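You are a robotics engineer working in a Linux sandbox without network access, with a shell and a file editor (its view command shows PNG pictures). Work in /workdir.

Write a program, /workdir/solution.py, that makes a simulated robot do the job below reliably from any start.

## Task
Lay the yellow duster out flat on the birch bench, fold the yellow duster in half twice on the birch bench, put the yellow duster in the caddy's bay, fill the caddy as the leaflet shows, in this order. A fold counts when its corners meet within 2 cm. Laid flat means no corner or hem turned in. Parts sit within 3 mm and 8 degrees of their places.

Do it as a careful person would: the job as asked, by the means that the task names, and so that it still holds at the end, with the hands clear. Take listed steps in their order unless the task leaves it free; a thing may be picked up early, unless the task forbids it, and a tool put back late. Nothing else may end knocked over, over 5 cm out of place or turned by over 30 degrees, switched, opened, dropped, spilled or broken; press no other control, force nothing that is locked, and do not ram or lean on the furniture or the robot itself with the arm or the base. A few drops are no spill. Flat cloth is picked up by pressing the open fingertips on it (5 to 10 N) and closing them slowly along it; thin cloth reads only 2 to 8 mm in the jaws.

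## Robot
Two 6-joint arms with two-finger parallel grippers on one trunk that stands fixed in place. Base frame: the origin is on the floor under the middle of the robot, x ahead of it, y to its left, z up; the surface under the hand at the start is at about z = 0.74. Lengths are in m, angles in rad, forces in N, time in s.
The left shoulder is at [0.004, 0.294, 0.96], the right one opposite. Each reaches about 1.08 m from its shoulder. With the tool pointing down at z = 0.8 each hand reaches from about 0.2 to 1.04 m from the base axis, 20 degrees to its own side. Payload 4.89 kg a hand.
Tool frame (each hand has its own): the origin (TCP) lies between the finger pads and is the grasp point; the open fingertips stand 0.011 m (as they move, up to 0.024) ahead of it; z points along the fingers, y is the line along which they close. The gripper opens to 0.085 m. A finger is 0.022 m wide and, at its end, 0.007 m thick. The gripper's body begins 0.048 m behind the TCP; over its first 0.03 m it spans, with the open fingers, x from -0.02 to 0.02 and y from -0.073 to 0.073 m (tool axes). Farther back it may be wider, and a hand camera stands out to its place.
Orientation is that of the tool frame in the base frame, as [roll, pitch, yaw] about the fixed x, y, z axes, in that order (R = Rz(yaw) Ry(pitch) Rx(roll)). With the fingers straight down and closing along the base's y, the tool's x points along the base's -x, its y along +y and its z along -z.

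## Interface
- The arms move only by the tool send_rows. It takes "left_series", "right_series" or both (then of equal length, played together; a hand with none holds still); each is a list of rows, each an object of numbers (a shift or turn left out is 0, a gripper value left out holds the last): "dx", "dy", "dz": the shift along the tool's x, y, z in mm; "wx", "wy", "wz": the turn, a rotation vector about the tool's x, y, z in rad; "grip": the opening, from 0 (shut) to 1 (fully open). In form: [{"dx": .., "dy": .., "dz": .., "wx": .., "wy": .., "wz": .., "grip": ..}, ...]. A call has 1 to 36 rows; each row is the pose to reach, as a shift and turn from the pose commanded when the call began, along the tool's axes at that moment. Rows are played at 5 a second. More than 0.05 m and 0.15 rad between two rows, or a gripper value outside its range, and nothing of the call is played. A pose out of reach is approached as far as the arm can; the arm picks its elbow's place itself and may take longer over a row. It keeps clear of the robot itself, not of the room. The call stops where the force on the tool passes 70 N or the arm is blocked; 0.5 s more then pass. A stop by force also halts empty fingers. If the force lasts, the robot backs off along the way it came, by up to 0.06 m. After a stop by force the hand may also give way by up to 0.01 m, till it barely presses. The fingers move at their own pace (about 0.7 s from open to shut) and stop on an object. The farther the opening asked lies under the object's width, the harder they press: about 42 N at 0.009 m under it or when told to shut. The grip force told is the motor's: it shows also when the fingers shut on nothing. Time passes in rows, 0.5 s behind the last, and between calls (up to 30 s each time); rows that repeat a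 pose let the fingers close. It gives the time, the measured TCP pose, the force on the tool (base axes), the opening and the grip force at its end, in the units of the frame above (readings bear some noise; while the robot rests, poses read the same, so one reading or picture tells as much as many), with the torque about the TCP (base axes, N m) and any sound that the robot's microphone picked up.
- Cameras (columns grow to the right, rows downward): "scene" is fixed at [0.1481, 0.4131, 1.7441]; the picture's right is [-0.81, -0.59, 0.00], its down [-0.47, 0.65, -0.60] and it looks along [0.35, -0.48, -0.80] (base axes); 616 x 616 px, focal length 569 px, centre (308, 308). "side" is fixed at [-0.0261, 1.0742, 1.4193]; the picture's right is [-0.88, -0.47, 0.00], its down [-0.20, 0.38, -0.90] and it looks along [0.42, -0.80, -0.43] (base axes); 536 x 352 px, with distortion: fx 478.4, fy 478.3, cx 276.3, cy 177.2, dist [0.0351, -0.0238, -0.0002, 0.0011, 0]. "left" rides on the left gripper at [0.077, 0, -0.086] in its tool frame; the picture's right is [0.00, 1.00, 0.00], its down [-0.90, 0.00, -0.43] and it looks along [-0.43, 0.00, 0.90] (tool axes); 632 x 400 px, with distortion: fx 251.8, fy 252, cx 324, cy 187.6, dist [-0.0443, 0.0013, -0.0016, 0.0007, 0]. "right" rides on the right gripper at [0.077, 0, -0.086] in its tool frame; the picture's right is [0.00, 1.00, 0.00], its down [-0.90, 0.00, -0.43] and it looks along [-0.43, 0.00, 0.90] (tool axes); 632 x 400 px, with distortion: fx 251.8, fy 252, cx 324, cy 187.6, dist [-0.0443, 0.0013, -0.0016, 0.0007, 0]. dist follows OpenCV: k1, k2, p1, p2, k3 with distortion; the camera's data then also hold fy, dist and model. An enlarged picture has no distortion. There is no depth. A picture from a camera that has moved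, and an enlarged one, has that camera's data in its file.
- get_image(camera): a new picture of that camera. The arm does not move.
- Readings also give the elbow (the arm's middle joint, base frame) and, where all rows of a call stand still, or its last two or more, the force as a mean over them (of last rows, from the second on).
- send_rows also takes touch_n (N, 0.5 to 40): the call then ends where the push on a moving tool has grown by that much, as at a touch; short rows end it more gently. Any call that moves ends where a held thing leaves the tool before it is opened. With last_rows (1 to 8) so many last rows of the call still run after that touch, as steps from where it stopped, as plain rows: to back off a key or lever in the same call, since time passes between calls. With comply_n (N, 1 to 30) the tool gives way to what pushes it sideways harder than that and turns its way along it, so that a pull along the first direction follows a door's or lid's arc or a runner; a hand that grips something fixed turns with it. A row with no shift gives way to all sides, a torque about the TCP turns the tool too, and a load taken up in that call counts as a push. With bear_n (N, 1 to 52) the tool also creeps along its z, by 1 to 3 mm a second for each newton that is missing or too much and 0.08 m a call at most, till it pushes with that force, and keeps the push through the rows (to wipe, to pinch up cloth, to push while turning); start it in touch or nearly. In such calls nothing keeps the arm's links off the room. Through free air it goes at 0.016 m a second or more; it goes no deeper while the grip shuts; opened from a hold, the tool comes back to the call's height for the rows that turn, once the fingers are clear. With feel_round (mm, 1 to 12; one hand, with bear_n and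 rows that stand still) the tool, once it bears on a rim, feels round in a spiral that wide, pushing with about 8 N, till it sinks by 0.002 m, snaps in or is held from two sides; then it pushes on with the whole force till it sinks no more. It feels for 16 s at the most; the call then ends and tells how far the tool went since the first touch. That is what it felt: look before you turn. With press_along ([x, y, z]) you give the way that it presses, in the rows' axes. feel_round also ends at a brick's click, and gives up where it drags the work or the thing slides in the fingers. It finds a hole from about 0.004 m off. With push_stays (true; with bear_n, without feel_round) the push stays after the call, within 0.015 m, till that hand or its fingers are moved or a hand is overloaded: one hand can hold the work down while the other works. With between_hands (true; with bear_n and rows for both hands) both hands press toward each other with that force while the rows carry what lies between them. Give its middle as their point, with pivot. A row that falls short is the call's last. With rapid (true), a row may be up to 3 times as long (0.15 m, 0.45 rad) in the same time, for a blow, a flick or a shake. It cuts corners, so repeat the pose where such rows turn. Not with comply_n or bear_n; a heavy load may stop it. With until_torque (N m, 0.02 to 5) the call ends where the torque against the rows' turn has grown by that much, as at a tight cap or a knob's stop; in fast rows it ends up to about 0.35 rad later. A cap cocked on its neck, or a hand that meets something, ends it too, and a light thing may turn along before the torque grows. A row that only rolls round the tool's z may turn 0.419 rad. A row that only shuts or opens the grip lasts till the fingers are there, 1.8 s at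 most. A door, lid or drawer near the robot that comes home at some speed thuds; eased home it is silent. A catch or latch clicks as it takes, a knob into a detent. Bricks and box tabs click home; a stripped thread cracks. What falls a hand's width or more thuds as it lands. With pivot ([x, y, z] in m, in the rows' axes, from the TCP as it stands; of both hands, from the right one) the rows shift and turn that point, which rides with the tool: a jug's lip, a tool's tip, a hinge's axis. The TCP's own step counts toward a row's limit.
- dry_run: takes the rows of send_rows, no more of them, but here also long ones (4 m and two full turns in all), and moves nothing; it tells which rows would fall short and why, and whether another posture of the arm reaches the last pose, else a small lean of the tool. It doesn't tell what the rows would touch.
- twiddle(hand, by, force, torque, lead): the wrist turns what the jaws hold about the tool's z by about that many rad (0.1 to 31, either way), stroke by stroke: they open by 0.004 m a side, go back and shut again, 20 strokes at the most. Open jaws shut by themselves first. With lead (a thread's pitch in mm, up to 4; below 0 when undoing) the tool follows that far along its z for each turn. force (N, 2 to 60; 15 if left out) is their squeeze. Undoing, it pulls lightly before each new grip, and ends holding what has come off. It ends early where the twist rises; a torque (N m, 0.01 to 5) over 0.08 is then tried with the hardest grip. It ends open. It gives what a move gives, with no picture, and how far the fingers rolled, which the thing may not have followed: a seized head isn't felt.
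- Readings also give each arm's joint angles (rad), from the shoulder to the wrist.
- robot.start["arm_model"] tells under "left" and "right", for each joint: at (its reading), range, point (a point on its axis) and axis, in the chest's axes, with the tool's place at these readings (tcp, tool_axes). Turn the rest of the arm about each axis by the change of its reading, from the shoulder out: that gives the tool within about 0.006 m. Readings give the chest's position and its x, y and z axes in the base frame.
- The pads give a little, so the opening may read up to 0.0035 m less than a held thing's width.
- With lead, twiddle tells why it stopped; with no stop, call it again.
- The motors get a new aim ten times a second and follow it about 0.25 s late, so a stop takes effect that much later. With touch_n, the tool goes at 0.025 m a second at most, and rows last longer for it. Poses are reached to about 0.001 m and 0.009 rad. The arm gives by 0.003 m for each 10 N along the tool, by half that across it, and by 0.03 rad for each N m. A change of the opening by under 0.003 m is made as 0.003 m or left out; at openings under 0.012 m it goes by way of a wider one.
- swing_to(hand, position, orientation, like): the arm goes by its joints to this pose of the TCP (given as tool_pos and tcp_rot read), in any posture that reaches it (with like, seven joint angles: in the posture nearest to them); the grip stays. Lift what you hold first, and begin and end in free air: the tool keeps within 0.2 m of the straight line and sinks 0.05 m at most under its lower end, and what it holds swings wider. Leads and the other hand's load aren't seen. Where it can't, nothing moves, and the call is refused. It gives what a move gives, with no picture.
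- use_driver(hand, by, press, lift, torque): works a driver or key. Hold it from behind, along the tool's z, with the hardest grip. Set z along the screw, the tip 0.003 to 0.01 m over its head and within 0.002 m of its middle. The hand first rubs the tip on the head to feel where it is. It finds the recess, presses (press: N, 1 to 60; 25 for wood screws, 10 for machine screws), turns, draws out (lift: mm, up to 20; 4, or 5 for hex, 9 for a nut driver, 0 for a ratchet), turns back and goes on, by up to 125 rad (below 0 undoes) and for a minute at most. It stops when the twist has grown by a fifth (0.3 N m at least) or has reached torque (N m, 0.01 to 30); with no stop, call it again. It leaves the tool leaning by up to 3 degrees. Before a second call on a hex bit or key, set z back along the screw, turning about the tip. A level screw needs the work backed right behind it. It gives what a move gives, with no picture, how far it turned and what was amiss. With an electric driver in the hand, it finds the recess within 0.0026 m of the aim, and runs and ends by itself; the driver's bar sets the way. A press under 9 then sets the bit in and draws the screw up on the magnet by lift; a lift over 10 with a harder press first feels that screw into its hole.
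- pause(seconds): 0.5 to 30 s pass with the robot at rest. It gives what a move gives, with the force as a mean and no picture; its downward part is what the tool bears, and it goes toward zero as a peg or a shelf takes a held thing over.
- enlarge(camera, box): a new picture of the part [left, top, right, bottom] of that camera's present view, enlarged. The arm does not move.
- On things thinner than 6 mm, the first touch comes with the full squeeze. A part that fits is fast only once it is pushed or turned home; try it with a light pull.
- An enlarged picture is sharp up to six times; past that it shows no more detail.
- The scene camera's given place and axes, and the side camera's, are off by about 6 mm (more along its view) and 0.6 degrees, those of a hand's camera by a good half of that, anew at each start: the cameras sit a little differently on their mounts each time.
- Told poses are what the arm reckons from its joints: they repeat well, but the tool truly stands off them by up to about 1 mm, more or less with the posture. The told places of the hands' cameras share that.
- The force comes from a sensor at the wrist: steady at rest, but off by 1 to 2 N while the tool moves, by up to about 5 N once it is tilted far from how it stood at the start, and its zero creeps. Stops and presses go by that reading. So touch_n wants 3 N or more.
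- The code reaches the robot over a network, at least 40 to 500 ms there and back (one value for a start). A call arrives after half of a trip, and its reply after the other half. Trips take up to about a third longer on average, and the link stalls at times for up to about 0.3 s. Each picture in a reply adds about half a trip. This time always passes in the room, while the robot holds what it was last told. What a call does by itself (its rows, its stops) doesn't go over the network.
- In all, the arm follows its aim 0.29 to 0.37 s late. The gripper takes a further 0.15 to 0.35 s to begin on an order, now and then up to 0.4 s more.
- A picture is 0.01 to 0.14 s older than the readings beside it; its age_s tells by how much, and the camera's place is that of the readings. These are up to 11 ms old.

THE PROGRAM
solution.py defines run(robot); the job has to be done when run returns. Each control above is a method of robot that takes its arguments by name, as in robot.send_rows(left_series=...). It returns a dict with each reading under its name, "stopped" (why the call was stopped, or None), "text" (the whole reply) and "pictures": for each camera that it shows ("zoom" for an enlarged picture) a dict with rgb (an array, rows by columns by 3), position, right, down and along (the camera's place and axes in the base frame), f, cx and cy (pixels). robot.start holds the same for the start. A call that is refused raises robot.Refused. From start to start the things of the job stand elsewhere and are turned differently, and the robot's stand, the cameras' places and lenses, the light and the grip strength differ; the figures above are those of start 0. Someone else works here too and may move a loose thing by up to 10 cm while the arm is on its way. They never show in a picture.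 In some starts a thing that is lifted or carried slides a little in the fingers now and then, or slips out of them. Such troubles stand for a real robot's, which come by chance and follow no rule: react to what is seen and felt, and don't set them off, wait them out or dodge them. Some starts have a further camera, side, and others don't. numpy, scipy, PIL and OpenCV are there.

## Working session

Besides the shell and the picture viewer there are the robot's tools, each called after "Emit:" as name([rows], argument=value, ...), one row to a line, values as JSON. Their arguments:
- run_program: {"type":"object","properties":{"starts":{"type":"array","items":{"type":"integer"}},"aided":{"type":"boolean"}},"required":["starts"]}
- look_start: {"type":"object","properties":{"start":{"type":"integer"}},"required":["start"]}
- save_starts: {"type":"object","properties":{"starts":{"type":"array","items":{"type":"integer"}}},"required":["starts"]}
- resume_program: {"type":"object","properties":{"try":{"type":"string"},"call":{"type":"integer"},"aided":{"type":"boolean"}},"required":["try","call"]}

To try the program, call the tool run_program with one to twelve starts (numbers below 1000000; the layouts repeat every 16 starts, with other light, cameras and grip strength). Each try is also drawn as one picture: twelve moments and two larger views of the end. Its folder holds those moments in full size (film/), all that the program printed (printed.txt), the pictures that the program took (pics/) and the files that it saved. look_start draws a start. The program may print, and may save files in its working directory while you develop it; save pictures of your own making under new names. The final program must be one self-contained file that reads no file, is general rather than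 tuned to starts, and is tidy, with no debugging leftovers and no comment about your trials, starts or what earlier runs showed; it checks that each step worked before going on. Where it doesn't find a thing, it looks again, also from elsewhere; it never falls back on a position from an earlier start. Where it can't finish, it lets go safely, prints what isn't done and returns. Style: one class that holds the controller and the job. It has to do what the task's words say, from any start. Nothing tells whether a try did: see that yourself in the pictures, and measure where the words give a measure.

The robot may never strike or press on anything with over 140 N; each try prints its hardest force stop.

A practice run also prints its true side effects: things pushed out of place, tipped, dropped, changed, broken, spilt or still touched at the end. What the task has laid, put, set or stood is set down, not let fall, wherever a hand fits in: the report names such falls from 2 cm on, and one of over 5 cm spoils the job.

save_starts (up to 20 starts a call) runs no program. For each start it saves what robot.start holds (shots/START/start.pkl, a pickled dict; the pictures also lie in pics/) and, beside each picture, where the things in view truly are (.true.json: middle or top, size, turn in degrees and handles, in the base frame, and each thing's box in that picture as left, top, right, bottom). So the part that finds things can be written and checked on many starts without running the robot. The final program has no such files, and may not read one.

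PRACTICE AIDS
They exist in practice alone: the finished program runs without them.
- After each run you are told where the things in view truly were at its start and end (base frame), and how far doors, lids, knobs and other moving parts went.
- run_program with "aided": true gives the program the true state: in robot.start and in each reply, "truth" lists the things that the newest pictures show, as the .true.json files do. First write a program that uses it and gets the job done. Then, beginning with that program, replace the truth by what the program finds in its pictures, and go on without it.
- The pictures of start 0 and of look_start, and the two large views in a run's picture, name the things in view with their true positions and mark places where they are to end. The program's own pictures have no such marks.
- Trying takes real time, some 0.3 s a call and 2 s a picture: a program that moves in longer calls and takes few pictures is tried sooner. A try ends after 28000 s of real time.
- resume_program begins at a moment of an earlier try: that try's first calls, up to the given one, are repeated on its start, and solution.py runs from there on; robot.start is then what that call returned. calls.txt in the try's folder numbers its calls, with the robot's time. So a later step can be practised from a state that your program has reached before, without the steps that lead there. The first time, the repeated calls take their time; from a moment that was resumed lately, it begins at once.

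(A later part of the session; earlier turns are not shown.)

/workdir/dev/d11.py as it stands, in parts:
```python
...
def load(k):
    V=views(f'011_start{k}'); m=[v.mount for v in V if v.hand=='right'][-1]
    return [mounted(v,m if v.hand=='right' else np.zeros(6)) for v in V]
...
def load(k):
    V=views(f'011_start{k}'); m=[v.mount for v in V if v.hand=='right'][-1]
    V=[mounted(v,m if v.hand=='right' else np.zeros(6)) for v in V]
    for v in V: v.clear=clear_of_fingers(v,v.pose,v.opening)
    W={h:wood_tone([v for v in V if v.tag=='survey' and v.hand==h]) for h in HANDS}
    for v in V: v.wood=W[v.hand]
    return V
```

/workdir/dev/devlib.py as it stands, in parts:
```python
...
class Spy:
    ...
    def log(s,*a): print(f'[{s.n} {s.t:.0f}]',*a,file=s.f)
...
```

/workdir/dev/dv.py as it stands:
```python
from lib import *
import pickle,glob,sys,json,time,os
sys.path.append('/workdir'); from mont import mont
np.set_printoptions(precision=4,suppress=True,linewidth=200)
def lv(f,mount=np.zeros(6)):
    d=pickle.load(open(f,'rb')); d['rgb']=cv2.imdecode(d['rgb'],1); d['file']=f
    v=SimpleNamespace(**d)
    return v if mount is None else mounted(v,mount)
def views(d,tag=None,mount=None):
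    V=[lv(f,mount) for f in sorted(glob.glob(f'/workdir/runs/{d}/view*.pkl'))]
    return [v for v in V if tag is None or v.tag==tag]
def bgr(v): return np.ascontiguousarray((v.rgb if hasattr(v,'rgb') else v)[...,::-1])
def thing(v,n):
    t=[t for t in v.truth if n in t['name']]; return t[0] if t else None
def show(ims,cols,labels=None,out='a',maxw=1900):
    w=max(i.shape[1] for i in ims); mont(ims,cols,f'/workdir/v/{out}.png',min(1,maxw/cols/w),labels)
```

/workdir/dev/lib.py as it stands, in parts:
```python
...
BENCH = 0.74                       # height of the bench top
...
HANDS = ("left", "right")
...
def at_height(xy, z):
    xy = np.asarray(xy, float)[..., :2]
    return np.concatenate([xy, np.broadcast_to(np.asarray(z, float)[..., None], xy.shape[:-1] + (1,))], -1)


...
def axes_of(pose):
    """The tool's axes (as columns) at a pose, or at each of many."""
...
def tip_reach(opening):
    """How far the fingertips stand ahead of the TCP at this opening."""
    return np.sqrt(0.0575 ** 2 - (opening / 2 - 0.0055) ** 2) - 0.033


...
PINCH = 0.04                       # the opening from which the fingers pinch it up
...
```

```bash
cd /workdir/dev; cat devlib.py; cat sm.py; timeout 60 python3 -u sm.py 053
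```

```text
import pickle, time
np.set_printoptions(precision=4,suppress=True,linewidth=200)
class Spy:
    "wraps the robot: logs calls, keeps the truth"
    def __init__(s,robot):
        s._r=robot; s.start=robot.start; s.Refused=robot.Refused; s.truth=robot.start.get('truth'); s.n=0; s.f=open('log.txt','a',buffering=1); s.t=0
    def __getattr__(s,k):
        f=getattr(s._r,k)
        def g(**kw):
            r=f(**kw); s.n+=1; s.t=r.get('time_s',s.t)
            if r.get('truth'): s.truth=r['truth']
            odd=[l[:170] for l in r['text'].split('\n') if not l.startswith(('left_','right_','chest','time_s','left joints','right joints','taken','stops so far')) and ' times; it has' not in l]
            if odd and 'changed by as much' not in odd[0] and 'every row' not in odd[0]: s.log('   !',k,odd)
            return r
        return g
    def log(s,*a): print(f'[{s.n} {s.t:.0f}]',*a,file=s.f)
    def thing(s,n):
        t=[t for t in (s.truth or []) if n in t['name']]
        return t[0] if t else None
class Dev(CaddyJob):
    V={}
    def __init__(s,robot,origin=None,call=0):
        spy=Spy(robot); now=dict(robot.start)
        if origin:
            spy.start=pickle.load(open('/workdir/runs/%s/start.pkl'%origin,'rb'))
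        else: pickle.dump(dict(robot.start),open('start.pkl','wb'))
        super().__init__(spy); s.k=0; s.log=s.robot.log; s.tag=''
        if origin:
            s.reading.update(now); s.aim={h:s.measured(h) for h in HANDS}; s.opening={h:s.width(h) for h in HANDS}
            import glob
            V=[pickle.load(open(f,'rb')) for f in sorted(glob.glob('/workdir/runs/%s/view*.pkl'%origin))]
            s.restore([v for v in V if v['call']<=call][-1]['state'])
    def restore(s,S):
        s.corner,s.caddy,s.board,s.wood,s.mount=S['corner'],S['caddy'],S['board'],S['wood'],S['mounts']
        s.blocks={k:spatial.ConvexHull(p) for k,p in S['blocks'].items()}
        s.duster=S.get('duster')
        for p,q in zip(s.parts,S['parts']): p.foot,p.axis,p.seated=q
    def look(s,hand,at=None):
        v=super().look(hand,at); s.k+=1; v.hand,v.pose,v.opening=hand,s.measured(hand),s.width(hand)
        d={k:x for k,x in vars(v).items() if isinstance(x,(np.ndarray,tuple,str,float)) and (k=='rgb' or np.size(x)<100)}; d['state']=dict(duster=s.duster,corner=s.corner,caddy=s.caddy,board=s.board,blocks={k:h.points for k,h in s.blocks.items()},wood=s.wood,mounts=s.mount,parts=[(p.foot,p.axis,p.seated) for p in s.parts])
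        d['rgb']=cv2.imencode('.png',v.rgb)[1]; d['truth']=s.robot.truth; d['call']=s.robot.n; d['tag']=s.tag; d['mount']=s.mount[hand]
        pickle.dump(d,open('view%03d.pkl'%s.k,'wb')); return v
    def cl(s,tag=''):
        t=s.robot.thing('duster')
        if t: s.log(tag,'duster',t['own_corners'],t['lies_open'],t['top_z'])
    def st(s,h,tag=''): s.log(tag,h,s.measured(h),'err',(s.measured(h)-s.aim[h])[:3]*1000,'F',s.force(h),'w',s.width(h))
    def note(s,**k):
        pickle.dump(k,open('note%03d.pkl'%s.k,'wb'))
    def film(s,tag):
        if getattr(s,'filming',False):
            for c in ('side','scene'):
                if c in s.robot.start['pictures']:
                    cv2.imwrite('film%03d_%s.jpg'%(s.robot.n,tag),s.robot.get_image(camera=c)['pictures'][c]['rgb'][...,::-1]); break
    def peek(s, name):
        if not s.V.get('peek'): return
        tag = s.tag; s.tag = 'p' + name + tag; s.look('left'); s.tag = tag; s.corners_log(name)
    def corners_log(s, name):
        t = s.robot.thing('duster'); o = at_height(s.corner + (0, BENCH_SIZE[1]), BENCH)
        if t: s.log('C', name, ' '.join('(%.0f,%.0f,%.0f)' % tuple((np.array(p) - o) * 1000) for p in t['own_corners']), 'tips', ((s.tips('left') - o) * 1000).round(), 'w %.1f' % (s.width('left') * 1000))
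    def wipe(self,corner,outward):
        along=-across(outward)
        start=tip_pose(at_height(corner+0.028*outward+0.052*along,BENCH+0.012),heading(outward),(0,0),0.06)
        self.travel({'left':raised(start,0.03)},0.06); self.lead({'left':start},0.08)
        self.stroke({'left':at_height(0.0125*along,0)},(0.06,0.085),4,5); self.lead({'left':raised(self.aim['left'],0.05)},0.1)
    def true_room(s):
        T=s.robot.thing; b=np.array(T('bench')['top'][:2]); s.corner=b-np.array(BENCH_SIZE)/2
        c=T('finishing caddy'); bay=np.array(T('bay')['top']); s.caddy=np.array([*c['centre'][:2],heading(bay-c['centre'])-np.pi/2])
        P=s.corner+np.array([[0.48,1.16],[0.47,1.2],[0.43,1.25],[0.35,1.28],[0.32,1.26],[0.29,1.23],[0.28,1.17],[0.35,1.09],[0.41,1.08],[0.45,1.08]])
        s.blocks={'shirt':spatial.ConvexHull(np.vstack([at_height(P,BENCH-0.05),at_height(P,BENCH+0.04),at_height((P+P.mean(0))/2,BENCH+0.08)]))}
        l=T('leaflet')
        if l:
            y=np.radians(l['yaw'])+np.pi/2; c=np.array(l['centre'][:2])
            s.blocks['leaflet']=spatial.ConvexHull([at_height(c+turned((x,w),y),z) for w in(-.21,.21) for x,z in((-.097,BENCH-.05),(-.097,BENCH+.005),(.097,BENCH-.05),(.097,1.005),(.07,1.005))])
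    def true_part(s,p):
        n={'white':'clear'}.get(p.paint,p.paint); T=[t for t in (s.robot.truth or []) if n in t['name'] and t['name'].split()[-1] in('bottle','jar','brush')]
        if not T: return None
        return T[0] if p.foot is None else min(T,key=lambda t:length(np.array(t['centre'])-p.foot))
    def ptext(s,p):
        if p.foot is None: return p.paint[:4]+' NONE'
        t=s.true_part(p); e=(p.foot+p.axis*p.kind.height/2-t['centre'])*1000 if t else np.zeros(3)
        return '%s %.2f e%.1f,%.1f,%.1f t%.0f/%s'%(p.paint[:4],getattr(p,'fit',0),*e,np.degrees(np.arccos(p.axis[2])),t and t['tilt'])
    def parts_log(s,n): s.log('parts',n,s.board,' | '.join(s.ptext(p) for p in s.parts if not p.seated))
    def part_log(s,p,f): s.log('inspect',f,s.ptext(p),p.foot)
    def true_stage(s):
        t=s.robot.thing('duster')
        if not t: return None
        c=np.array(t['own_corners']); d=length(c[:,None]-c[None])
        half=min(max(d[0,1],d[2,3]),max(d[0,3],d[1,2])); inb=s.in_bay(np.array(t['centre'][:2]))
        return SimpleNamespace(open=t['lies_open'],half=half,quarter=d.max(),top=t['top_z'],bay=inb,cz=c[:,2].max())
    def shape_log(s,d,steps):
        d.__dict__.update(DEBUG); T=s.true_stage(); s.peeking=s.V.get('peek',0) and steps>=2
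        pickle.dump((s.tag,steps,s.robot.thing('duster'),d),open('shape_%s.pkl'%s.tag,'wb'))
        s.log('SHAPE',s.tag,'stage',steps,'area %.3f'%d.share,'sides',(d.sides.ravel()*1000).round().astype(int),'gap %.0f skew %.0f'%(d.gap*1000,d.skew*1000),'h90 %.0f'%(1000*np.percentile(d.heights,90)),
              'TRUE',T and 'open %.2f half %.0f quarter %.0f top %.0f cz %.0f bay %d'%(T.open,T.half*1000,T.quarter*1000,(T.top-BENCH)*1000,(T.cz-BENCH)*1000,T.bay))
        if steps>=2: s.corners_log(s.tag); s.log('   seen',((d.corners-s.corner-(0,BENCH_SIZE[1]))*1000).round().tolist())
        return s.robot.t>s.V.get('limit',1e9)+(220 if steps>=2 else 60 if steps==1 else 0)
def shot_dev(robot,k):
    import json,glob
    j=Dev.__new__(Dev); spy=Spy(robot); now=dict(robot.start); spy.start=pickle.load(open(f'/workdir/shots/{k}/start.pkl','rb'))
    CaddyJob.__init__(j,spy); j.k=0; j.log=spy.log; j.tag=''; j.reading.update(now); j.aim={h:j.measured(h) for h in HANDS}; j.opening={h:j.width(h) for h in HANDS}
    T={}
    for f in glob.glob(f'/workdir/shots/{k}/pics/*.true.json'):
        J=json.load(open(f)); J=J if isinstance(J,list) else [v for v in J.values() if isinstance(v,list)][0]
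        for t in J: T[t['name']]=t
    spy.truth=list(T.values()); j.true_room(); j.duster=j.corner+(.2,.93); return j
def aided_dev(robot):
    j=Dev(robot); j.true_room(); j.duster=j.corner+(.2,.93); return j
def pop_variant():
    import os,fcntl
    with open('/workdir/dev/queue.txt','r+') as f:
        fcntl.flock(f,fcntl.LOCK_EX); L=f.read().split('\n'); f.seek(0); f.truncate(); f.write('\n'.join(L[1:])); return L[0]
def which_shot(robot):
    return next(k for k in range(16) if np.allclose(pickle.load(open(f'/workdir/shots/{k}/start.pkl','rb'))['pictures']['left']['position'],robot.start['pictures']['left']['position'],atol=3e-4))
import sys,glob,re
n=int(sys.argv[1]); L=int(sys.argv[2]) if len(sys.argv)>2 else 60
for d in sorted(glob.glob('/workdir/runs/%03d_*'%n),key=lambda d:int(d.split('start')[1])):
    out=[d.split('/')[-1][9:]]
    for l in open(d+'/log.txt'):
        if 'DRY' in l or 'would fall short' in l:
            if 'DRY' in l: out.append('dry')
        elif 'VARIANT' in l: out.append(l.split('VARIANT')[1].strip().split(',peek')[0]+':')
        elif 'SHAPE' in l:
            m=re.search(r'it(\d+) stage (\d) area ([\d.]+).*gap (\d+) skew (\S+).*open ([\d.]+) half (\d+) quarter (\d+) top (\d+)',l)
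            if not m: out.append('?'); continue
            a=float(m[3]); s='#%s:%s'%(m[1],m[6][1:] if m[6][0]=='0' else m[6])
            if a>.92: s+='[%s g%s k%s]'%(m[3][1:],m[4],m[5])
            if int(m[7])<45: s+='[h%s q%s t%s g%s]'%(m[7],m[8],m[9],m[4]) if int(m[8])<200 else '[h%s g%s]'%(m[7],m[4])
            out.append(s+('/S'+m[2] if m[2]!='0' else ''))
        elif '] plan' in l: out.append(l.split()[-1])
        elif '] tug' in l: out.append('t' if l.split()[-1]!='0' else 't0')
        elif 'pinched' in l:
            w=[float(x)*1000 for x in re.findall(r'-?\d\.\d+',l.split('pinched')[1])]; k=len(w)//2
            if min(w[k:])<1.2 or max(w[k:])>5.5: out.append('(%s)'%','.join('%.0f'%x for x in w))
        elif '  !' in l: out.append('!'+re.sub(r".*\['",'',l).strip()[:L].replace('stopped in row','row').replace('the held thing left the tool','LOST'))
        elif 'TROUBLE' in l: out.append('TR:'+l.split('TROUBLE')[1].strip()[:L])
        elif 'DRY' in l: out.append('dry')
        elif 'Error' in l or 'RESULT' in l: out.append(l.strip()[:120])
    res=[]
    for o in out:
        if res and res[-1][0]==o: res[-1][1]+=1
        else: res.append([o,1])
    print(' '.join(o if k==1 else '%s*%d'%(o,k) for o,k in res)); print()
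136 peek=1,limit=620,fill=760: #0:.27 E #1:.58 X #2:.83 E #3:.83 E #4:.97[.968 g6 k-5]/S1 t*2 #5:.98[.978 g3 k-3]/S1 F #6:.51[h6 g7]/S2 s #7:.49[h10 g5]/S2 G (8,8) #8:.24[h29 q30 t30 g10] E !row 5 (left hand): LOST;  (2,7,0,2) #9:.22[h26 q108 t45 g14] [237 652] RESULT 0 TR:the hand missed a part [530 1382] RESULT ["the duster isn't in the bay"]

137 peek=1,limit=620,fill=760: #0:.27 E #1:.62 E #2:.95[.942 g38 k-29] E #3:.96[.971 g4 k1]/S1 t*2 #4:.97[.979 g4 k1]/S1 F #5:.51[h4 g3]/S2 s #6:.52[h5 g3]/S2 s #7:.50[h5 g5]/S2 G #8:.27[h16 q20 t24 g14] E #9:.25 E #10:.46 X #11:.71 [268 629] RESULT 0 [546 1222] RESULT ["the duster isn't in the bay"]

138 peek=1,limit=620,fill=760: #0:.29 E (2,8,2,8) #1:.64 E (0,2,0,2) #2:.93[.938 g30 k42] E #3:.87 E (0,2,0,2) (0,0)*2 #4:.87 E (0,2,0,2) !row 13 (left hand): the force on the tool passed  (8,10) ![167 395]    ! send_rows ["left hand out of reach, approache (0,0) #5:.88 E #6:.96[.967 g28 k39] E (0,2,0,2) #7:.88 E #8:.74 [261 622] RESULT 0 [484 1058] RESULT ["the duster isn't in the bay"]

139 peek=1,limit=620,fill=760: #0:.25 X #1:.23 X #2:.49 X #3:.61 X !row 4 (left hand): LOST;  #4:.75 X #5:.74 X #6:.73 X #7:.76 E #8:.79 dry*6 E #9:.48 E #10:.68 [278 672] RESULT 0 [537 1236] RESULT ["the duster isn't in the bay"]

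140 peek=1,limit=620,fill=760: #0:.27 E #1:.60 X #2:.82 E #3:.81 E #4:.97[.962 g14 k-7] t*2 #5:.98[.981 g7 k-7]/S1 t #6:.99[.985 g5 k-3]/S1 F #7:.50[h5 g5]/S2 s #8:.50[h10 g5]/S2 G (8,8) #9:.24[h12 q23 t28 g11] E (6,7,6,3) !row 5 (left hand): LOST;  #10:.34[h38 g29] [247 645] RESULT 0 [506 1255] RESULT ["the duster isn't in the bay"]

141 peek=1,limit=620,fill=760: #0:.31 E (8,2,8,2) (7,7) (8,8) #1:.81 E #2:.85 E (0,2,0,2) #3:.69 E #4:.65 X (1,2,1,2) (0,0)*2 #5:.67 E #6:.92[.928 g10 k-3] t t0 #7:.94[.942 g8 k-1] E #8:.90 [251 634] RESULT 0 [492 1119] RESULT ["the duster isn't in the bay"]

142 peek=1,limit=620,fill=760: #0:.29 E (6,8,2,8) #1:.67 E #2:.75 E #3:.75 E #4:.87 E #5:.85 E #6:.87 E #7:.87 E #8:.89 [231 647] RESULT 0 [487 1283] RESULT ["the duster isn't in the bay"]

143 peek=1,limit=620,fill=760: #0:.29 E #1:.89 E #2:.93[.929 g5 k-3] t*2 #3:.95[.941 g3 k-7] E #4:.87 E #5:.88 E #6:.97[.967 g6 k9]/S1 t*2 #7:.98[.978 g4 k2]/S1 F #8:.50[h5 g4]/S2 s #9:.51[h5 g8]/S2 s #10:.51[h5 g8]/S2 s #11:.51[h5 g8]/S2 s #12:.51[h5 g8]/S2 s #13:.51[h5 g9]/S2 s #14:.51[h5 g9]/S2 s #15:.51[h5 g9]/S2 s #16:.51[h5 g8]/S2 s #17:.51[h5 g9]/S2 s #18:.51[h5 g9]/S2 s #19:.51[h5 g9]/S2 s #20:.51[h5 g8]/S2 [385 852] RESULT 2 [387 860] RESULT ["the duster isn't folded a second time", "the duster isn't in the bay", "the pine stain bottle isn't i

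144 peek=1,limit=620,fill=760: #0:.29 E !right hand out of reach, approached as far as the arm can: r TR:the arms were stopped: hand out of reach, approached as far  !right hand out of reach, approached as far as the arm can: r*2 #1:.30 dry*12 X #2:.38 X #3:.57 E #4:.65 E #5:.81 E #6:.96[.960 g17 k-15] t*2 #7:.96[.965 g15 k-6] E #8:.88 E #9:.89 [261 672] RESULT 0 [530 1235] RESULT ["the duster isn't in the bay"]

145 peek=1,limit=620,fill=760: #0:.28 E #1:.92 E #2:.88 E #3:.97[.963 g11 k-7] t*2 #4:.98[.975 g5 k-5]/S1 F #5:.50[h5 g2]/S2 s #6:.50[h6 g3]/S2 G #7:.26[h7 q12 t24 g22] E #8:.26 E !row 4 (left hand): LOST;  (4,8,0,4) (0,0) #9:.30 [243 637] RESULT 0 !row 10 (right hand): LOST TR:the arm didn't get to its goal: stopped in row 10 (right han !row 10 (right hand): LOST TR:the arm didn't get to its goal: stopped in row 10 (right han TR:there is no room for the hand at a part or its socket*3 !the right tool went since the first touch: [-0.0001, 0.0006, [614 1523] RESULT ["the duster isn't in the bay"]

146 peek=1,limit=620,fill=760: #0:.28 X #1:.56 X #2:.83 E (10,2,10,2) (6,6) (0,0) #3:.84 dry E #4:.78 dry*6 E #5:.83 E #6:.96[.965 g11 k11] t*2 #7:.97[.968 g4 k5]/S1 F #8:.50[h13 g3]/S2 s #9:.50[h14 g6]/S2 s #10:.50[h17 g6]/S2 G #11:.27[h9 q12 t17 g6]/S3 s #12:.26[h10 q12 t12 g6]/S3 B (6,6) #13:.26[h9 q13 t27 g4]/S4 [322 776] RESULT 4 [324 783] RESULT ["the pine stain bottle isn't in its socket", "the cherry stain bottle isn't in its socket", "the mahog

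147 peek=1,limit=620,fill=760: #0:.25 E (10,2,10,2) #1:.61 X #2:.62 E (1,5,1,2) #3:.73 E #4:.63 E #5:.65 X #6:.78 E #7:.72 E #8:.92[.921 g16 k-43] E #9:.94[.952 g12 k13] [260 643] RESULT 0 [607 1401] RESULT ["the duster isn't in the bay"]
```

```bash
cd /workdir/dev; grep -h -E " C | seen|SHAPE|plan [sGB]" ../runs/053_start143/log.txt | sed -n 9,40p | cut -c1-200; for s in 137 145 146; do echo == $s; grep -h -E " C | seen|plan [sGB]" ../runs/053_start$s/log.txt | cut -c1-200; done; cat vp.py
```

```text
[217 531] SHAPE it8 stage 2 area 0.502 sides [137 137 275 275] gap 4 skew 4 h90 4 TRUE open 0.50 half 5 quarter 275 top 7 cz 6 bay 0
[217 531] C it8 (49,-491,1) (50,-217,1) (52,-218,2) (51,-492,6) tips [ 174. -274.  302.] w 85.2
[217 531]    seen [[186.0, -217.0], [49.0, -219.0], [48.0, -493.0], [186.0, -492.0]]
[217 531] plan s
[231 561] SHAPE it9 stage 2 area 0.494 sides [136 136 269 277] gap 8 skew -13 h90 5 TRUE open 0.51 half 5 quarter 269 top 10 cz 6 bay 0
[231 561] C it9 (8,-240,1) (45,26,-12) (47,26,-10) (8,-240,6) tips [151. -37. 307.] w 85.2
[231 561]    seen [[44.0, 24.0], [8.0, -242.0], [143.0, -260.0], [179.0, 14.0]]
[231 561] plan s
[245 588] SHAPE it10 stage 2 area 0.495 sides [136 136 270 277] gap 8 skew -12 h90 5 TRUE open 0.51 half 5 quarter 270 top 8 cz 6 bay 0
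[245 588] C it10 (8,-240,1) (45,27,-11) (47,27,-10) (8,-240,6) tips [150. -35. 310.] w 85.2
[245 588]    seen [[44.0, 25.0], [7.0, -242.0], [143.0, -260.0], [179.0, 14.0]]
[245 588] plan s
[259 614] SHAPE it11 stage 2 area 0.493 sides [136 136 268 277] gap 8 skew -14 h90 5 TRUE open 0.51 half 5 quarter 269 top 10 cz 6 bay 0
[259 614] C it11 (8,-240,1) (45,26,-13) (46,25,-10) (8,-240,6) tips [150. -36. 307.] w 85.2
[259 614]    seen [[43.0, 23.0], [8.0, -242.0], [143.0, -260.0], [179.0, 15.0]]
[259 614] plan s
[273 641] SHAPE it12 stage 2 area 0.494 sides [136 136 268 277] gap 8 skew -13 h90 4 TRUE open 0.51 half 5 quarter 270 top 9 cz 6 bay 0
[273 641] C it12 (8,-240,1) (45,27,-13) (47,26,-11) (8,-240,6) tips [150. -36. 307.] w 85.2
[273 641]    seen [[43.0, 24.0], [8.0, -242.0], [143.0, -260.0], [179.0, 15.0]]
[273 641] plan s
[287 667] SHAPE it13 stage 2 area 0.494 sides [136 136 269 277] gap 9 skew -14 h90 5 TRUE open 0.51 half 5 quarter 269 top 10 cz 6 bay 0
[287 667] C it13 (8,-240,1) (45,26,-13) (47,25,-11) (8,-240,6) tips [149. -36. 307.] w 85.2
[287 667]    seen [[43.0, 24.0], [8.0, -242.0], [142.0, -260.0], [179.0, 15.0]]
[287 667] plan s
[301 694] SHAPE it14 stage 2 area 0.495 sides [136 136 270 277] gap 9 skew -13 h90 4 TRUE open 0.51 half 5 quarter 270 top 9 cz 6 bay 0
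[301 694] C it14 (8,-240,1) (44,27,-13) (47,27,-11) (8,-240,6) tips [149. -36. 307.] w 85.2
[301 694]    seen [[43.0, 25.0], [8.0, -242.0], [143.0, -260.0], [179.0, 15.0]]
[301 694] plan s
[315 720] SHAPE it15 stage 2 area 0.494 sides [136 136 270 277] gap 9 skew -13 h90 5 TRUE open 0.51 half 5 quarter 270 top 9 cz 6 bay 0
[315 720] C it15 (8,-240,1) (44,27,-13) (47,27,-11) (8,-240,6) tips [150. -36. 307.] w 85.2
[315 720]    seen [[43.0, 25.0], [8.0, -242.0], [143.0, -260.0], [179.0, 15.0]]
[315 720] plan s
== 137
[152 349] C it5 (49,-588,1) (50,-316,1) (51,-312,1) (50,-587,2) tips [ 174. -369.  302.] w 85.1
[152 349]    seen [[51.0, -312.0], [47.0, -587.0], [185.0, -587.0], [187.0, -312.0]]
[152 349] plan s
[166 378] C it6 (31,-274,1) (38,-2,2) (39,3,1) (31,-272,2) tips [159. -56. 307.] w 85.1
[166 378]    seen [[40.0, 4.0], [30.0, -273.0], [166.0, -277.0], [176.0, -1.0]]
[166 378] plan s
[180 403] C it7 (35,-251,1) (37,21,-6) (38,25,-9) (36,-249,2) tips [161. -35. 299.] w 85.1
[180 403]    seen [[38.0, 21.0], [34.0, -249.0], [171.0, -251.0], [174.0, 20.0]]
[180 403] plan G
[183 409] C wide (35,-251,1) (37,21,-6) (38,25,-9) (36,-249,2) tips [75. -1. -8.] w 54.4
[185 414] C held (34,-245,1) (37,27,12) (39,32,17) (35,-243,2) tips [75. 10.  6.] w 1.9
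[187 419] C laid (34,-244,1) (33,-245,25) (35,-248,27) (34,-242,2) tips [  72. -230.   12.] w 1.9
== 145
[151 384] C it5 (50,-589,3) (49,-320,3) (48,-323,4) (50,-594,5) tips [ 175. -374.  302.] w 85.2
[151 384]    seen [[187.0, -316.0], [51.0, -318.0], [50.0, -591.0], [185.0, -593.0]]
[151 384] plan s
[165 417] C it6 (36,-247,4) (37,23,-3) (36,20,-1) (36,-253,5) tips [161. -35. 299.] w 85.2
[165 417]    seen [[39.0, 20.0], [35.0, -250.0], [170.0, -252.0], [174.0, 20.0]]
[165 417] plan G
[168 425] C wide (36,-247,4) (37,23,-3) (36,20,-1) (36,-253,5) tips [77. -1. -8.] w 54.1
[170 430] C held (35,-241,4) (38,26,17) (38,21,23) (35,-246,5) tips [77. 10.  6.] w 2.0
[172 436] C laid (36,-241,3) (35,-242,29) (38,-252,11) (35,-246,4) tips [  74. -230.   12.] w 2.0
== 146
[236 592] C it8 (52,-551,3) (50,-548,3) (49,-273,1) (53,-281,11) tips [ 175. -331.  302.] w 85.3
[236 592]    seen [[49.0, -274.0], [50.0, -548.0], [185.0, -548.0], [186.0, -274.0]]
[236 592] plan s
[250 623] C it9 (35,-256,4) (33,-254,3) (33,18,-5) (37,13,8) tips [159. -38. 299.] w 85.3
[250 623]    seen [[171.0, 20.0], [33.0, 18.0], [35.0, -254.0], [170.0, -255.0]]
[250 623] plan s
[264 651] C it10 (36,-253,4) (34,-251,3) (35,22,-8) (39,19,8) tips [161. -32. 304.] w 85.3
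[264 651]    seen [[36.0, 24.0], [36.0, -250.0], [172.0, -252.0], [172.0, 23.0]]
[264 651] plan G
[267 658] C wide (36,-253,4) (34,-251,3) (35,22,-8) (39,19,8) tips [74. -1. -8.] w 54.3
[269 662] C held (35,-247,4) (34,-245,3) (35,28,14) (41,18,25) tips [74. 10.  6.] w 1.9
[271 668] C laid (35,-246,3) (34,-245,3) (34,-247,23) (40,-248,10) tips [  74. -230.   12.] w 1.9
[283 691] C it11 (35,-246,1) (34,-245,1) (30,-251,10) (34,-249,2) tips [ 157. -134.  193.] w 85.3
[283 691]    seen [[34.0, -113.0], [30.0, -251.0], [171.0, -255.0], [171.0, -113.0]]
[283 691] plan s
[297 720] C it12 (39,-100,1) (38,-99,1) (35,-105,11) (38,-103,2) tips [161.  12. 193.] w 85.3
[297 720]    seen [[174.0, 27.0], [37.0, 29.0], [34.0, -104.0], [176.0, -107.0]]
[297 720] plan B
[300 727] C wide (39,-100,1) (38,-99,1) (35,-105,11) (38,-103,2) tips [105.  -4.  -4.] w 65.1
[302 732] C held (39,-98,2) (38,-97,1) (33,-94,11) (38,-97,2) tips [105.  10.   6.] w 5.9
[309 748] C bay (195,-644,12) (194,-647,13) (190,-656,8) (195,-649,11) tips [ 270. -743.   19.] w 2.7
[322 776] C it13 (194,-644,12) (193,-647,13) (190,-656,8) (195,-649,11) tips [ 325. -656.  200.] w 84.8
[322 776]    seen [[331.0, -625.0], [190.0, -646.0], [209.0, -784.0], [343.0, -769.0]]
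from dv import *
# vp.py COLS RUN tagprefix,...   first view of each matching tag (all for p*)
ims=[];lab=[]
for spec in sys.argv[2:]:
    run,pre=spec.split(':'); seen=set()
    for v in views(glob.glob('/workdir/runs/'+run+'*')[0].split('/')[-1]):
        if any(v.tag.startswith(p) for p in pre.split(',')):
            if v.tag[0]=='p': ims.append(bgr(v)); lab.append(v.tag)
            else:
                seen_n=sum(1 for s in seen if s[0]==v.tag); seen.add((v.tag,v.file))
                if seen_n==int(os.environ.get('N',2)): ims.append(cv2.resize(bgr(v),(632,400))); lab.append(run[-3:]+v.tag)
show(ims,int(sys.argv[1]),lab,maxw=int(os.environ.get('W',1500)))
```

```bash
cd /workdir/dev; N=0 timeout 100 python3 -u vp.py 4 053_start137:pheld,plaid,it8 053_start145:pheld,plaid,it7 053_start146:pheld,plaid,it11 
```

```text
(no output)
```

View /workdir/v/a.png

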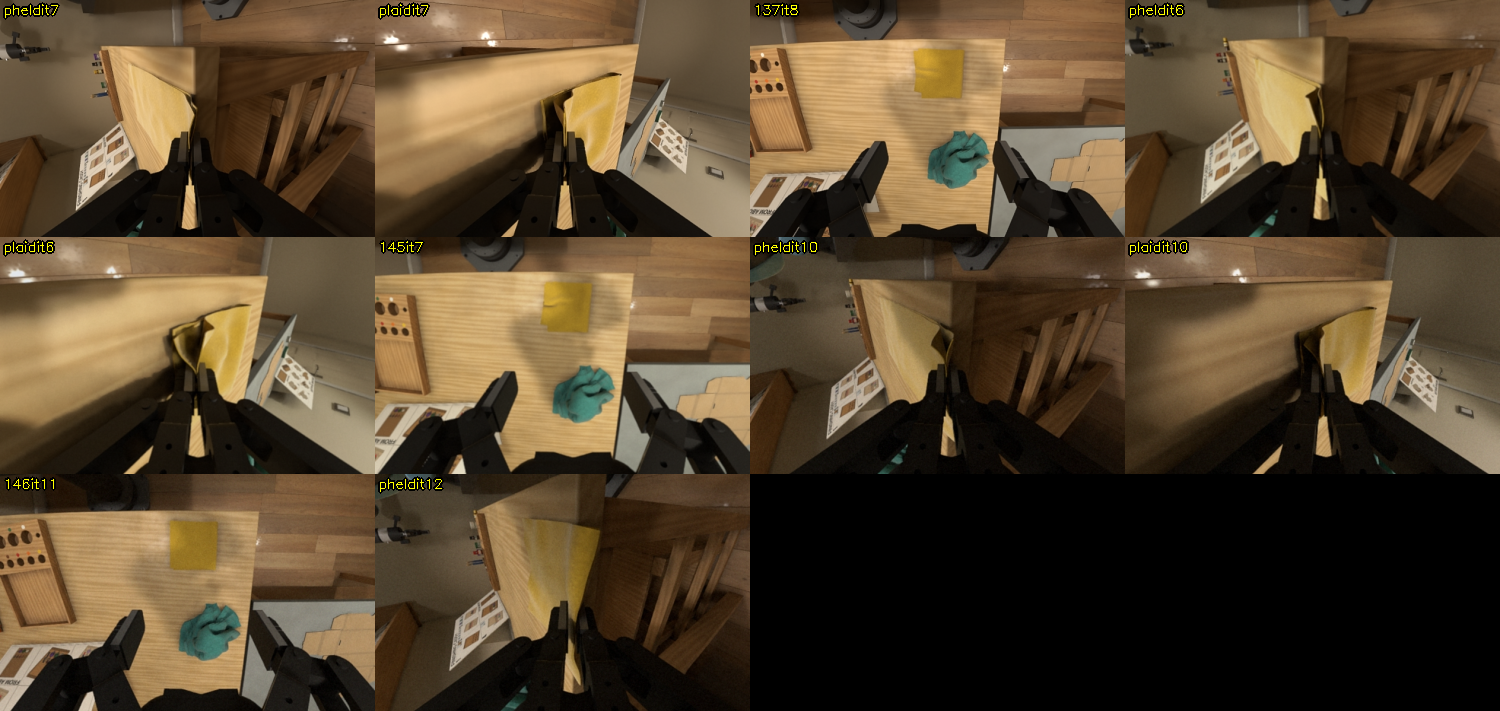

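```bash
cd /workdir/dev; grep -l "wipe" e*.py; cat e20.py | head -50; cat ed.py; cat t49.py; cat mock.py | head -60
```

```text
e11.py
HALVES={'028_start15':87,'028_start4':109,'028_start2':166}
def run(robot):
    line=pop_variant(); V=eval('dict(%s)'%line); org=V.get('org','028_start15')
    j=Edge(robot,org,V.get('call',HALVES.get(org))); j.V=V; j.log('VARIANT',line)
    try:
        j.duster=np.array(V.get('at',(0.45,0.37)))
        d=j.see('it0',2); j.slide_out(d)
        d=j.see('it1',2)
        if j.take_edge(d,0.007,V['ins']/1000):
            j.turn_over(d,V['ins']/1000); d=j.see('it2',3)
            if j.true_stage().quarter<0.05:
                j.slide_out(d); d=j.see('it3',3)
                if j.take_edge(d,0.018,0.068):
                    j.to_bay(); j.see('it4',4)
    except Exception as e:
        import traceback; j.log(traceback.format_exc()[-900:])
def sub(f,a,b,n=1):
    p='/workdir/dev/'+(f if f.startswith(('dev','e')) else 'src/'+f); s=open(p).read(); assert a in s,(f,a); assert n==0 or s.count(a)==n,(f,a,s.count(a)); open(p,'w').write(s.replace(a,b))
def between(f,a,b,new):
    p='/workdir/dev/'+(f if f.startswith(('dev','e')) else 'src/'+f); s=open(p).read(); i=s.index(a); j=s.index(b,i+1) if b else len(s); open(p,'w').write(s[:i]+new+s[j:])
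from mock import *
import traceback
def F(mid,yaw,a,b,share=None,skew=0,gap=.003):
    d=fake(mid,yaw,a,b); d.share=share or a*b/DUSTER**2; s=length(d.corners-np.roll(d.corners,1,0)).reshape(2,2).T
    d.sides=s[np.argsort(s.sum(1))]; d.gap=gap; d.skew=skew; return d
class J(Dev):
    def see_duster(s):
        d=s.script.pop(0); s.face('left',at_height(d.corners.mean(0),BENCH),.4); return d
    def shape_log(s,d,steps): s.log('SHAPE',steps); return not s.script
    def look(s,*a): return None
    def sight_caddy(s,v): return True
    def note(s,**k): pass
    def corners_log(s,n): pass
for k in map(int,sys.argv[1:]):
    j=J(M(k)); L=[]; j.log=lambda *a:L.append(a); j.V=dict(ins=35,wipe=1,peek=1)
    try: j.true_room()
    except Exception as e: print(k,'no truth',e); continue
    j.move({h:j.parked(h) for h in HANDS}); o=j.corner+(0,1.31); mid=np.array([j.corner[0]+.16,j.lane(.3,.295)])
    j.script=[F(mid+(.05,0),.5,.2,.26,.55,gap=.05),F(mid,0,.275,.275),F(mid,0,.275,.275,skew=.01),F(mid,0,.275,.275),F(np.array([j.corner[0]+.1,j.lane(.3,.295)]),0.03,.137,.275),
      F(o+(.105,.029-.1375-.008),0,.137,.259),F(o+(.105,-.175),0,.137,.14),F(o+(.105,.03-.069-.006),0,.137,.125),F(on_caddy(j.caddy,BAY_MIDDLE)[:2],j.caddy[2],.137,.14)]
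    t=time.time()
    try:
        r=j.do_duster(); j.stand_clear()
        print(k,r,[a[-1] if a[0]=='plan' else a[1] if a[0]=='SHAPE' else a for a in L if a[0] in('SHAPE','plan','TROUBLE','tug')],round(j.robot.t),'cpu',round(time.time()-t))
    except Exception: print(k,traceback.format_exc()[-900:])
from t12 import *
class M(R):
    def __init__(s,k):
        super().__init__(k); s.state=dict(s.start); s.t=0; s.cmd={h:(np.array(s.start[h+'_tool_pos']),Rotation.from_euler('xyz',s.start[h+'_tcp_rot'])) for h in HANDS}
    def send_rows(s,**k):
        for h in HANDS:
            rows=k.get(h+'_series')
            if not rows: continue
            p,r=s.cmd[h]; lp,lr=p,r
            for row in rows:
                q=p+r.apply([row['dx'],row['dy'],row['dz']])/1000; w=r*Rotation.from_rotvec([row['wx'],row['wy'],row['wz']])
                assert length(q-lp)<=.05 and (lr.inv()*w).magnitude()<=.15,('row too long',length(q-lp),(lr.inv()*w).magnitude())
                lp,lr=q,w
                if 'grip' in row: s.state[h+'_grip_width']=max(row['grip']*OPEN,.003)
            s.cmd[h]=lp,lr; s.state[h+'_tool_pos']=lp; s.state[h+'_tcp_rot']=lr.as_euler('xyz'); n=len(rows)
        s.t+=n*.2+.7
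        return {**s.state,'stopped':None,'text':'time_s','time_s':s.t}
```

```bash
cd /workdir/dev; grep -n -E "SHAPE it[3-6]|hem|plan|pinched|  !" ../runs/053_start138/log.txt | sed -n 12,40p | cut -c1-260; python3 - <<'E'
import pickle,glob,numpy as np
from lib import *
np.set_printoptions(precision=3,suppress=True)
for f in sorted(glob.glob('../runs/053_start138/note*.pkl')):
    N=pickle.load(open(f,'rb')); v=pickle.load(open(f.replace('note','view'),'rb')); c=v['state']['corner']
    p=N['pinches']['left']; A=axes_of(p)
    print(v['tag'],c,p,[(p[:3]+A@(0,s*(PINCH/2+.0035),tip_reach(PINCH)))-at_height(c,BENCH) for s in(-1,1)])
E
```

```text
23:[122 284] SHAPE it3 stage 0 area 0.869 sides [245 239 272 268] gap 8 skew 1 h90 6 TRUE open 0.87 half 256 quarter 365 top 21 cz 10 bay 0
24:[123 284] hem 0.503 [[0.587, 0.448], [0.322, 0.466]] 0.42816482019176744
25:[123 284] plan cost 0.42816482019176744 splay {'left': 0, 'right': 0.5} first 3.038740628045425 [0.5621 0.323  0.746 ] course 0 E
26:[127 302] pinched [0.0, 0.0024] [0.0, 0.0024] None ['left', 'right']
27:[133 316] pinched [0.0] [0.0] None ['left']
28:[139 329] pinched [0.0] [0.0] None ['left']
29:[154 358] SHAPE it4 stage 0 area 0.872 sides [240 244 277 266] gap 5 skew 10 h90 6 TRUE open 0.87 half 256 quarter 372 top 21 cz 10 bay 0
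30:[155 358] hem 0.59 [[0.585, 0.462], [0.317, 0.479]] 0.43212648859633956
31:[155 358] plan cost 0.43212648859633956 splay {'left': 0, 'right': 0.5} first 3.082487009756348 [0.562 0.323 0.746] course 0 E
32:[159 375] pinched [0.0, 0.0024] [0.0, 0.002] None ['left', 'right']
33:[164 386]    ! send_rows ['stopped in row 13 (left hand): the force on the tool passed its limit at 70 N (the readings are from after the stop); the commanded pose is now the measured one']
34:[165 389] pinched [0.0075] [0.0095] None ['left']
35:[167 395]    ! send_rows ["left hand out of reach, approached as far as the arm can: row 15 (row 15: the arm would meet the robot's body; short by 0.002 m and 0.0 rad)"]
36:[171 404] pinched [0.0] [0.0] None ['left']
37:[186 433] SHAPE it5 stage 0 area 0.882 sides [242 247 278 265] gap 7 skew 11 h90 6 TRUE open 0.88 half 258 quarter 374 top 21 cz 10 bay 0
38:[187 433] hem 0.587 [[0.58, 0.47], [0.313, 0.485]] 0.6826310891962537
39:[187 433] plan cost 0.6826310891962537 splay {'left': 0, 'right': 0.5} first 3.08247258914422 [0.562 0.323 0.746] course 0 E
40:[191 451] pinched [0.0017, 0.002] [0.0017, 0.002] None ['left', 'right']
42:[209 491] SHAPE it6 stage 0 area 0.967 sides [274 268 274 271] gap 28 skew 39 h90 3 TRUE open 0.96 half 267 quarter 388 top 15 cz 11 bay 0
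43:[210 491] hem 0.405 [[0.592, 0.481], [0.322, 0.468]] 0.6008499569604895
44:[210 491] plan cost 0.6008499569604895 splay {'left': 0, 'right': 0.5} first -3.1069463905631673 [0.562 0.323 0.746] course 0 E
45:[214 509] pinched [0.0, 0.002] [0.0, 0.0017] None ['left', 'right']
46:[220 523] pinched [0.002] [0.002] None ['left']
49:[238 564] hem 0.421 [[0.306, 0.427], [0.314, 0.189]] None
50:[239 564] hem 0.401 [[0.314, 0.189], [0.53, 0.2]] 0.5179709787484414
51:[239 564] plan cost 0.5179709787484414 splay {'left': 0, 'right': 0.25} first 0.04881521142065407 [0.5652 0.323  0.746 ] course 1 E
52:[243 582] pinched [0.002, 0.0024] [0.002, 0.002] None ['left', 'right']
it0 [ 0.274 -0.632] [ 0.621  0.196  0.768 -0.853  0.    -0.   ] [array([0.33 , 0.812, 0.005]), array([0.365, 0.843, 0.005])]
it1 [ 0.274 -0.632] [ 0.349  0.404  0.768  1.596 -0.     0.   ] [array([0.098, 1.036, 0.005]), array([0.051, 1.035, 0.005])]
it2 [ 0.274 -0.632] [ 0.333  0.445  0.77   1.6    0.007 -0.25 ] [array([0.083, 1.072, 0.008]), array([0.036, 1.071, 0.008])]
it3 [ 0.274 -0.632] [ 0.352  0.456  0.768  1.571 -0.     0.   ] [array([0.101, 1.088, 0.005]), array([0.054, 1.088, 0.005])]
it4 [ 0.274 -0.632] [0.345 0.46  0.768 1.516 0.    0.   ] [array([0.095, 1.091, 0.005]), array([0.048, 1.093, 0.005])]
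it5 [ 0.274 -0.632] [ 0.342  0.461  0.77   1.524 -0.012 -0.25 ] [array([0.091, 1.086, 0.008]), array([0.044, 1.088, 0.008])]
it6 [ 0.274 -0.632] [ 0.351  0.464  0.768  1.627 -0.     0.   ] [array([0.1  , 1.097, 0.005]), array([0.053, 1.095, 0.005])]
it7 [ 0.274 -0.632] [ 0.5    0.207  0.768 -1.472  0.    -0.   ] [array([0.203, 0.837, 0.005]), array([0.249, 0.841, 0.005])]
```

```bash
cd /workdir/dev; grep -n -E "SHAPE it[0-1]|hem|plan|pinched|  !|stretch|TROUBLE|DRY" ../runs/053_start144/log.txt | sed -n 1,16p | cut -c1-300
```

```text
6:[41 82] SHAPE it0 stage 0 area 0.275 sides [104 155 189 166] gap 30 skew -88 h90 43 TRUE open 0.29 half 131 quarter 236 top 51 cz 30 bay 0
7:[42 82] hem 0.191 [[0.359, 0.344], [0.592, 0.3]] 0.6616355223160287
8:[42 82] plan cost 0.6616355223160287 splay {'left': 0, 'right': 0.25} first -0.29682385523021326 [0.5614 0.399  0.746 ] course 1 E
9:[46 99] pinched [0.002, 0.0024] [0.002, 0.0024] None ['left', 'right']
10:[48 109] stretch 0.15706196102928752 0.22706196102928758 0.2270619610292876
11:[50 112]    ! send_rows ['right hand out of reach, approached as far as the arm can: row 8 (row 8: the arm would meet the other arm; short by 0.018 m and 0.0 rad)']
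12:[50 112] TROUBLE the arms were stopped: hand out of reach, approached as far as the arm can: row 8 (row 8: the arm would meet the other arm; short by 0.018 m and 0.0 rad)
13:[54 131]    ! send_rows ['right hand out of reach, approached as far as the arm can: row 14 (row 14: joint 3 at its end (1 is at the shoulder); short by 0.023 m and 0.0 rad)']
14:[56 134]    ! send_rows ['right hand out of reach, approached as far as the arm can: row 4 (row 4: joint 3 at its end (1 is at the shoulder); short by 0.012 m and 0.0 rad)']
15:[68 158] SHAPE it1 stage 0 area 0.285 sides [122  85 189 286] gap 26 skew -23 h90 41 TRUE open 0.30 half 153 quarter 267 top 47 cz 7 bay 0
16:[69 158]    ! dry_run ['right hand would fall short: row 9 (row 9: the arm would meet the other arm; short by 0.159 m and 0.0 rad; another posture of the arm reaches the last pose)']
17:[69 158] DRY right hand would fall short: row 9 (row 9: the arm would meet the other arm; short by 0.159 m and 0.0 rad; another posture of the arm reaches the last pose)
18:[70 158]    ! dry_run ['right hand would fall short: row 9 (row 9: the arm would meet the other arm; short by 0.159 m and 0.0 rad; another posture of the arm reaches the last pose)']
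19:[70 158] DRY right hand would fall short: row 9 (row 9: the arm would meet the other arm; short by 0.159 m and 0.0 rad; another posture of the arm reaches the last pose)
20:[71 158]    ! dry_run ['left hand would fall short: row 8 (row 8: the arm would meet the other arm; short by 0.1 m and 0.0 rad; another posture of the arm reaches the last pose)', 'right hand would fall short: row 8 (row 8: the arm would meet the other arm; short by 0.169 m and 0.0 rad; another p
21:[71 158] DRY left hand would fall short: row 8 (row 8: the arm would meet the other arm; short by 0.1 m and 0.0 rad; another posture of the arm reaches the last pose)
```

```bash
cd /workdir/dev; cat > t58.py <<'E'
import pickle,glob,re,numpy as np
from lib import *
np.set_printoptions(precision=2,suppress=True,linewidth=200)
R=[]
for d in sorted(glob.glob('../runs/0[45]*_start*')):
    try: L=open(d+'/log.txt').read().split('\n')
    except: continue
    notes=sorted(glob.glob(d+'/note*.pkl')); plans=[i for i,l in enumerate(L) if '] plan cost' in l]
    if len(notes)!=len(plans): continue
    for f,i in zip(notes,plans):
        N=pickle.load(open(f,'rb'))
        l=next((l for l in L[i+1:i+4] if 'pinched' in l),None)
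        if not l or 'pinches' not in N: continue
        w=[float(x)*1000 for x in re.findall(r'-?\d\.\d+',l.split('pinched')[1])]; k=len(w)//2
        for h,x in zip(N['pinches'],w[k:2*k]): R.append((d[8:],h,N['pinches'][h],x,L[i][-1]))
print(len(R))
for h in HANDS:
    for lo,hi in((0,.36),(.36,.42),(.42,.5),(.5,1)):
        for a,b in((-4,-1),(-1,1),(1,4)):
            S=[r for r in R if r[1]==h and lo<r[2][0]<=hi and a<r[2][3]<=b]
            if S: print(h,lo,hi,'yaw',a,b,len(S),'miss',sum(r[3]<1.2 for r in S))
for r in R:
    if r[3]<1.2: print(*r)
E
timeout 100 python3 -u t58.py
```

```text
500
left 0 0.36 yaw -1 1 1 miss 0
left 0 0.36 yaw 1 4 7 miss 5
left 0.36 0.42 yaw -1 1 5 miss 0
left 0.36 0.42 yaw 1 4 3 miss 1
left 0.42 0.5 yaw -4 -1 16 miss 4
left 0.42 0.5 yaw -1 1 14 miss 0
left 0.42 0.5 yaw 1 4 16 miss 1
left 0.5 1 yaw -4 -1 133 miss 2
left 0.5 1 yaw -1 1 48 miss 0
left 0.5 1 yaw 1 4 7 miss 0
right 0 0.36 yaw -4 -1 14 miss 1
right 0 0.36 yaw -1 1 1 miss 0
right 0 0.36 yaw 1 4 13 miss 0
right 0.36 0.42 yaw -4 -1 10 miss 0
right 0.36 0.42 yaw -1 1 7 miss 0
right 0.36 0.42 yaw 1 4 22 miss 1
right 0.42 0.5 yaw -4 -1 35 miss 3
right 0.42 0.5 yaw -1 1 17 miss 0
right 0.42 0.5 yaw 1 4 38 miss 2
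right 0.5 1 yaw -4 -1 10 miss 1
right 0.5 1 yaw -1 1 16 miss 0
right 0.5 1 yaw 1 4 67 miss 0
045_start113 right [ 0.47  0.13  0.77 -1.47 -0.06  0.6 ] 0.0 E
045_start118 right [0.36 0.23 0.77 1.47 0.05 0.45] 0.0 E
045_start118 left [ 0.45  0.22  0.77 -1.48  0.02 -0.25] 0.0 E
045_start120 left [ 0.5   0.27  0.78 -1.52  0.01 -0.25] 1.1 F
045_start122 right [ 0.35  0.23  0.77 -1.74  0.1   0.59] 0.0 E
045_start123 left [ 0.45  0.29  0.78 -1.49  0.02 -0.25] 0.4 F
045_start123 right [ 0.46  0.2   0.77  1.65 -0.    0.  ] 0.0 F
045_start123 right [ 0.46  0.21  0.78  1.74 -0.04  0.25] 0.0 F
050_start127 right [ 0.58  0.28  0.77 -1.78  0.1   0.44] 0.0 E
050_start129 left [ 0.66  0.15  0.77 -1.67 -0.   -0.  ] 0.0 E
050_start131 right [ 0.46  0.15  0.77 -1.64  0.03  0.45] 0.0 E
050_start132 right [ 0.44  0.44  0.77 -1.57  0.    0.6 ] 0.0 E
053_start136 left [ 0.47  0.41  0.77 -1.55  0.02 -0.6 ] 0.4 E
053_start138 left [ 0.35  0.4   0.77  1.6  -0.    0.  ] 0.0 E
053_start138 left [ 0.35  0.46  0.77  1.57 -0.    0.  ] 0.0 E
053_start138 left [0.35 0.46 0.77 1.52 0.   0.  ] 0.0 E
053_start138 left [ 0.35  0.46  0.77  1.63 -0.    0.  ] 0.0 E
053_start141 left [ 0.34  0.57  0.77  1.69  0.05 -0.45] 0.0 E
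053_start141 left [0.38 0.4  0.77 1.05 0.   0.  ] 0.8 X
053_start145 left [ 0.66  0.26  0.77 -1.5   0.04 -0.6 ] 0.3 E
053_start147 left [ 0.49  0.34  0.77  1.8  -0.    0.  ] 0.8 E
```

```bash
cd /workdir/runs; python3 - <<'E'
import glob,os,re,time
for d in sorted(glob.glob('053_*')):
    t0=os.path.getmtime(d+'/start.pkl'); F=sorted(glob.glob(d+'/shape_it*.pkl'),key=lambda f:int(re.findall(r'it(\d+)',f)[0]))
    print(d[-3:],time.strftime('%H:%M',time.gmtime(t0)),[round((os.path.getmtime(f)-t0)/60) for f in F],round((os.path.getmtime(d+'/log.txt')-t0)/60))
E
```

```text
136 04:53 [3, 9, 14, 20, 26, 29, 34, 36, 40, 52] 76
137 04:53 [3, 8, 13, 17, 19, 25, 27, 29, 32, 41, 50, 55] 75
138 04:53 [3, 10, 17, 21, 29, 35, 40, 47, 53] 67
139 04:53 [3, 10, 16, 22, 28, 33, 38, 43, 50, 55, 61] 79
140 04:53 [3, 10, 14, 19, 24, 27, 29, 33, 35, 38, 46] 67
141 04:51 [3, 14, 19, 29, 35, 43, 50, 51, 61] 77
142 04:53 [3, 11, 17, 23, 31, 36, 42, 48, 54] 73
143 04:51 [3, 9, 14, 16, 22, 28, 34, 37, 41, 44, 45, 47, 48, 50, 52, 53, 55, 56, 57, 58, 60] 60
144 04:51 [3, 14, 23, 31, 38, 44, 50, 53, 58, 63] 82
145 04:51 [3, 9, 15, 20, 23, 28, 30, 34, 44, 61] 91
146 04:51 [3, 10, 16, 25, 33, 38, 44, 47, 53, 55, 56, 60, 62, 66] 67
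147 04:51 [3, 12, 17, 25, 33, 39, 45, 51, 56, 62] 88
```

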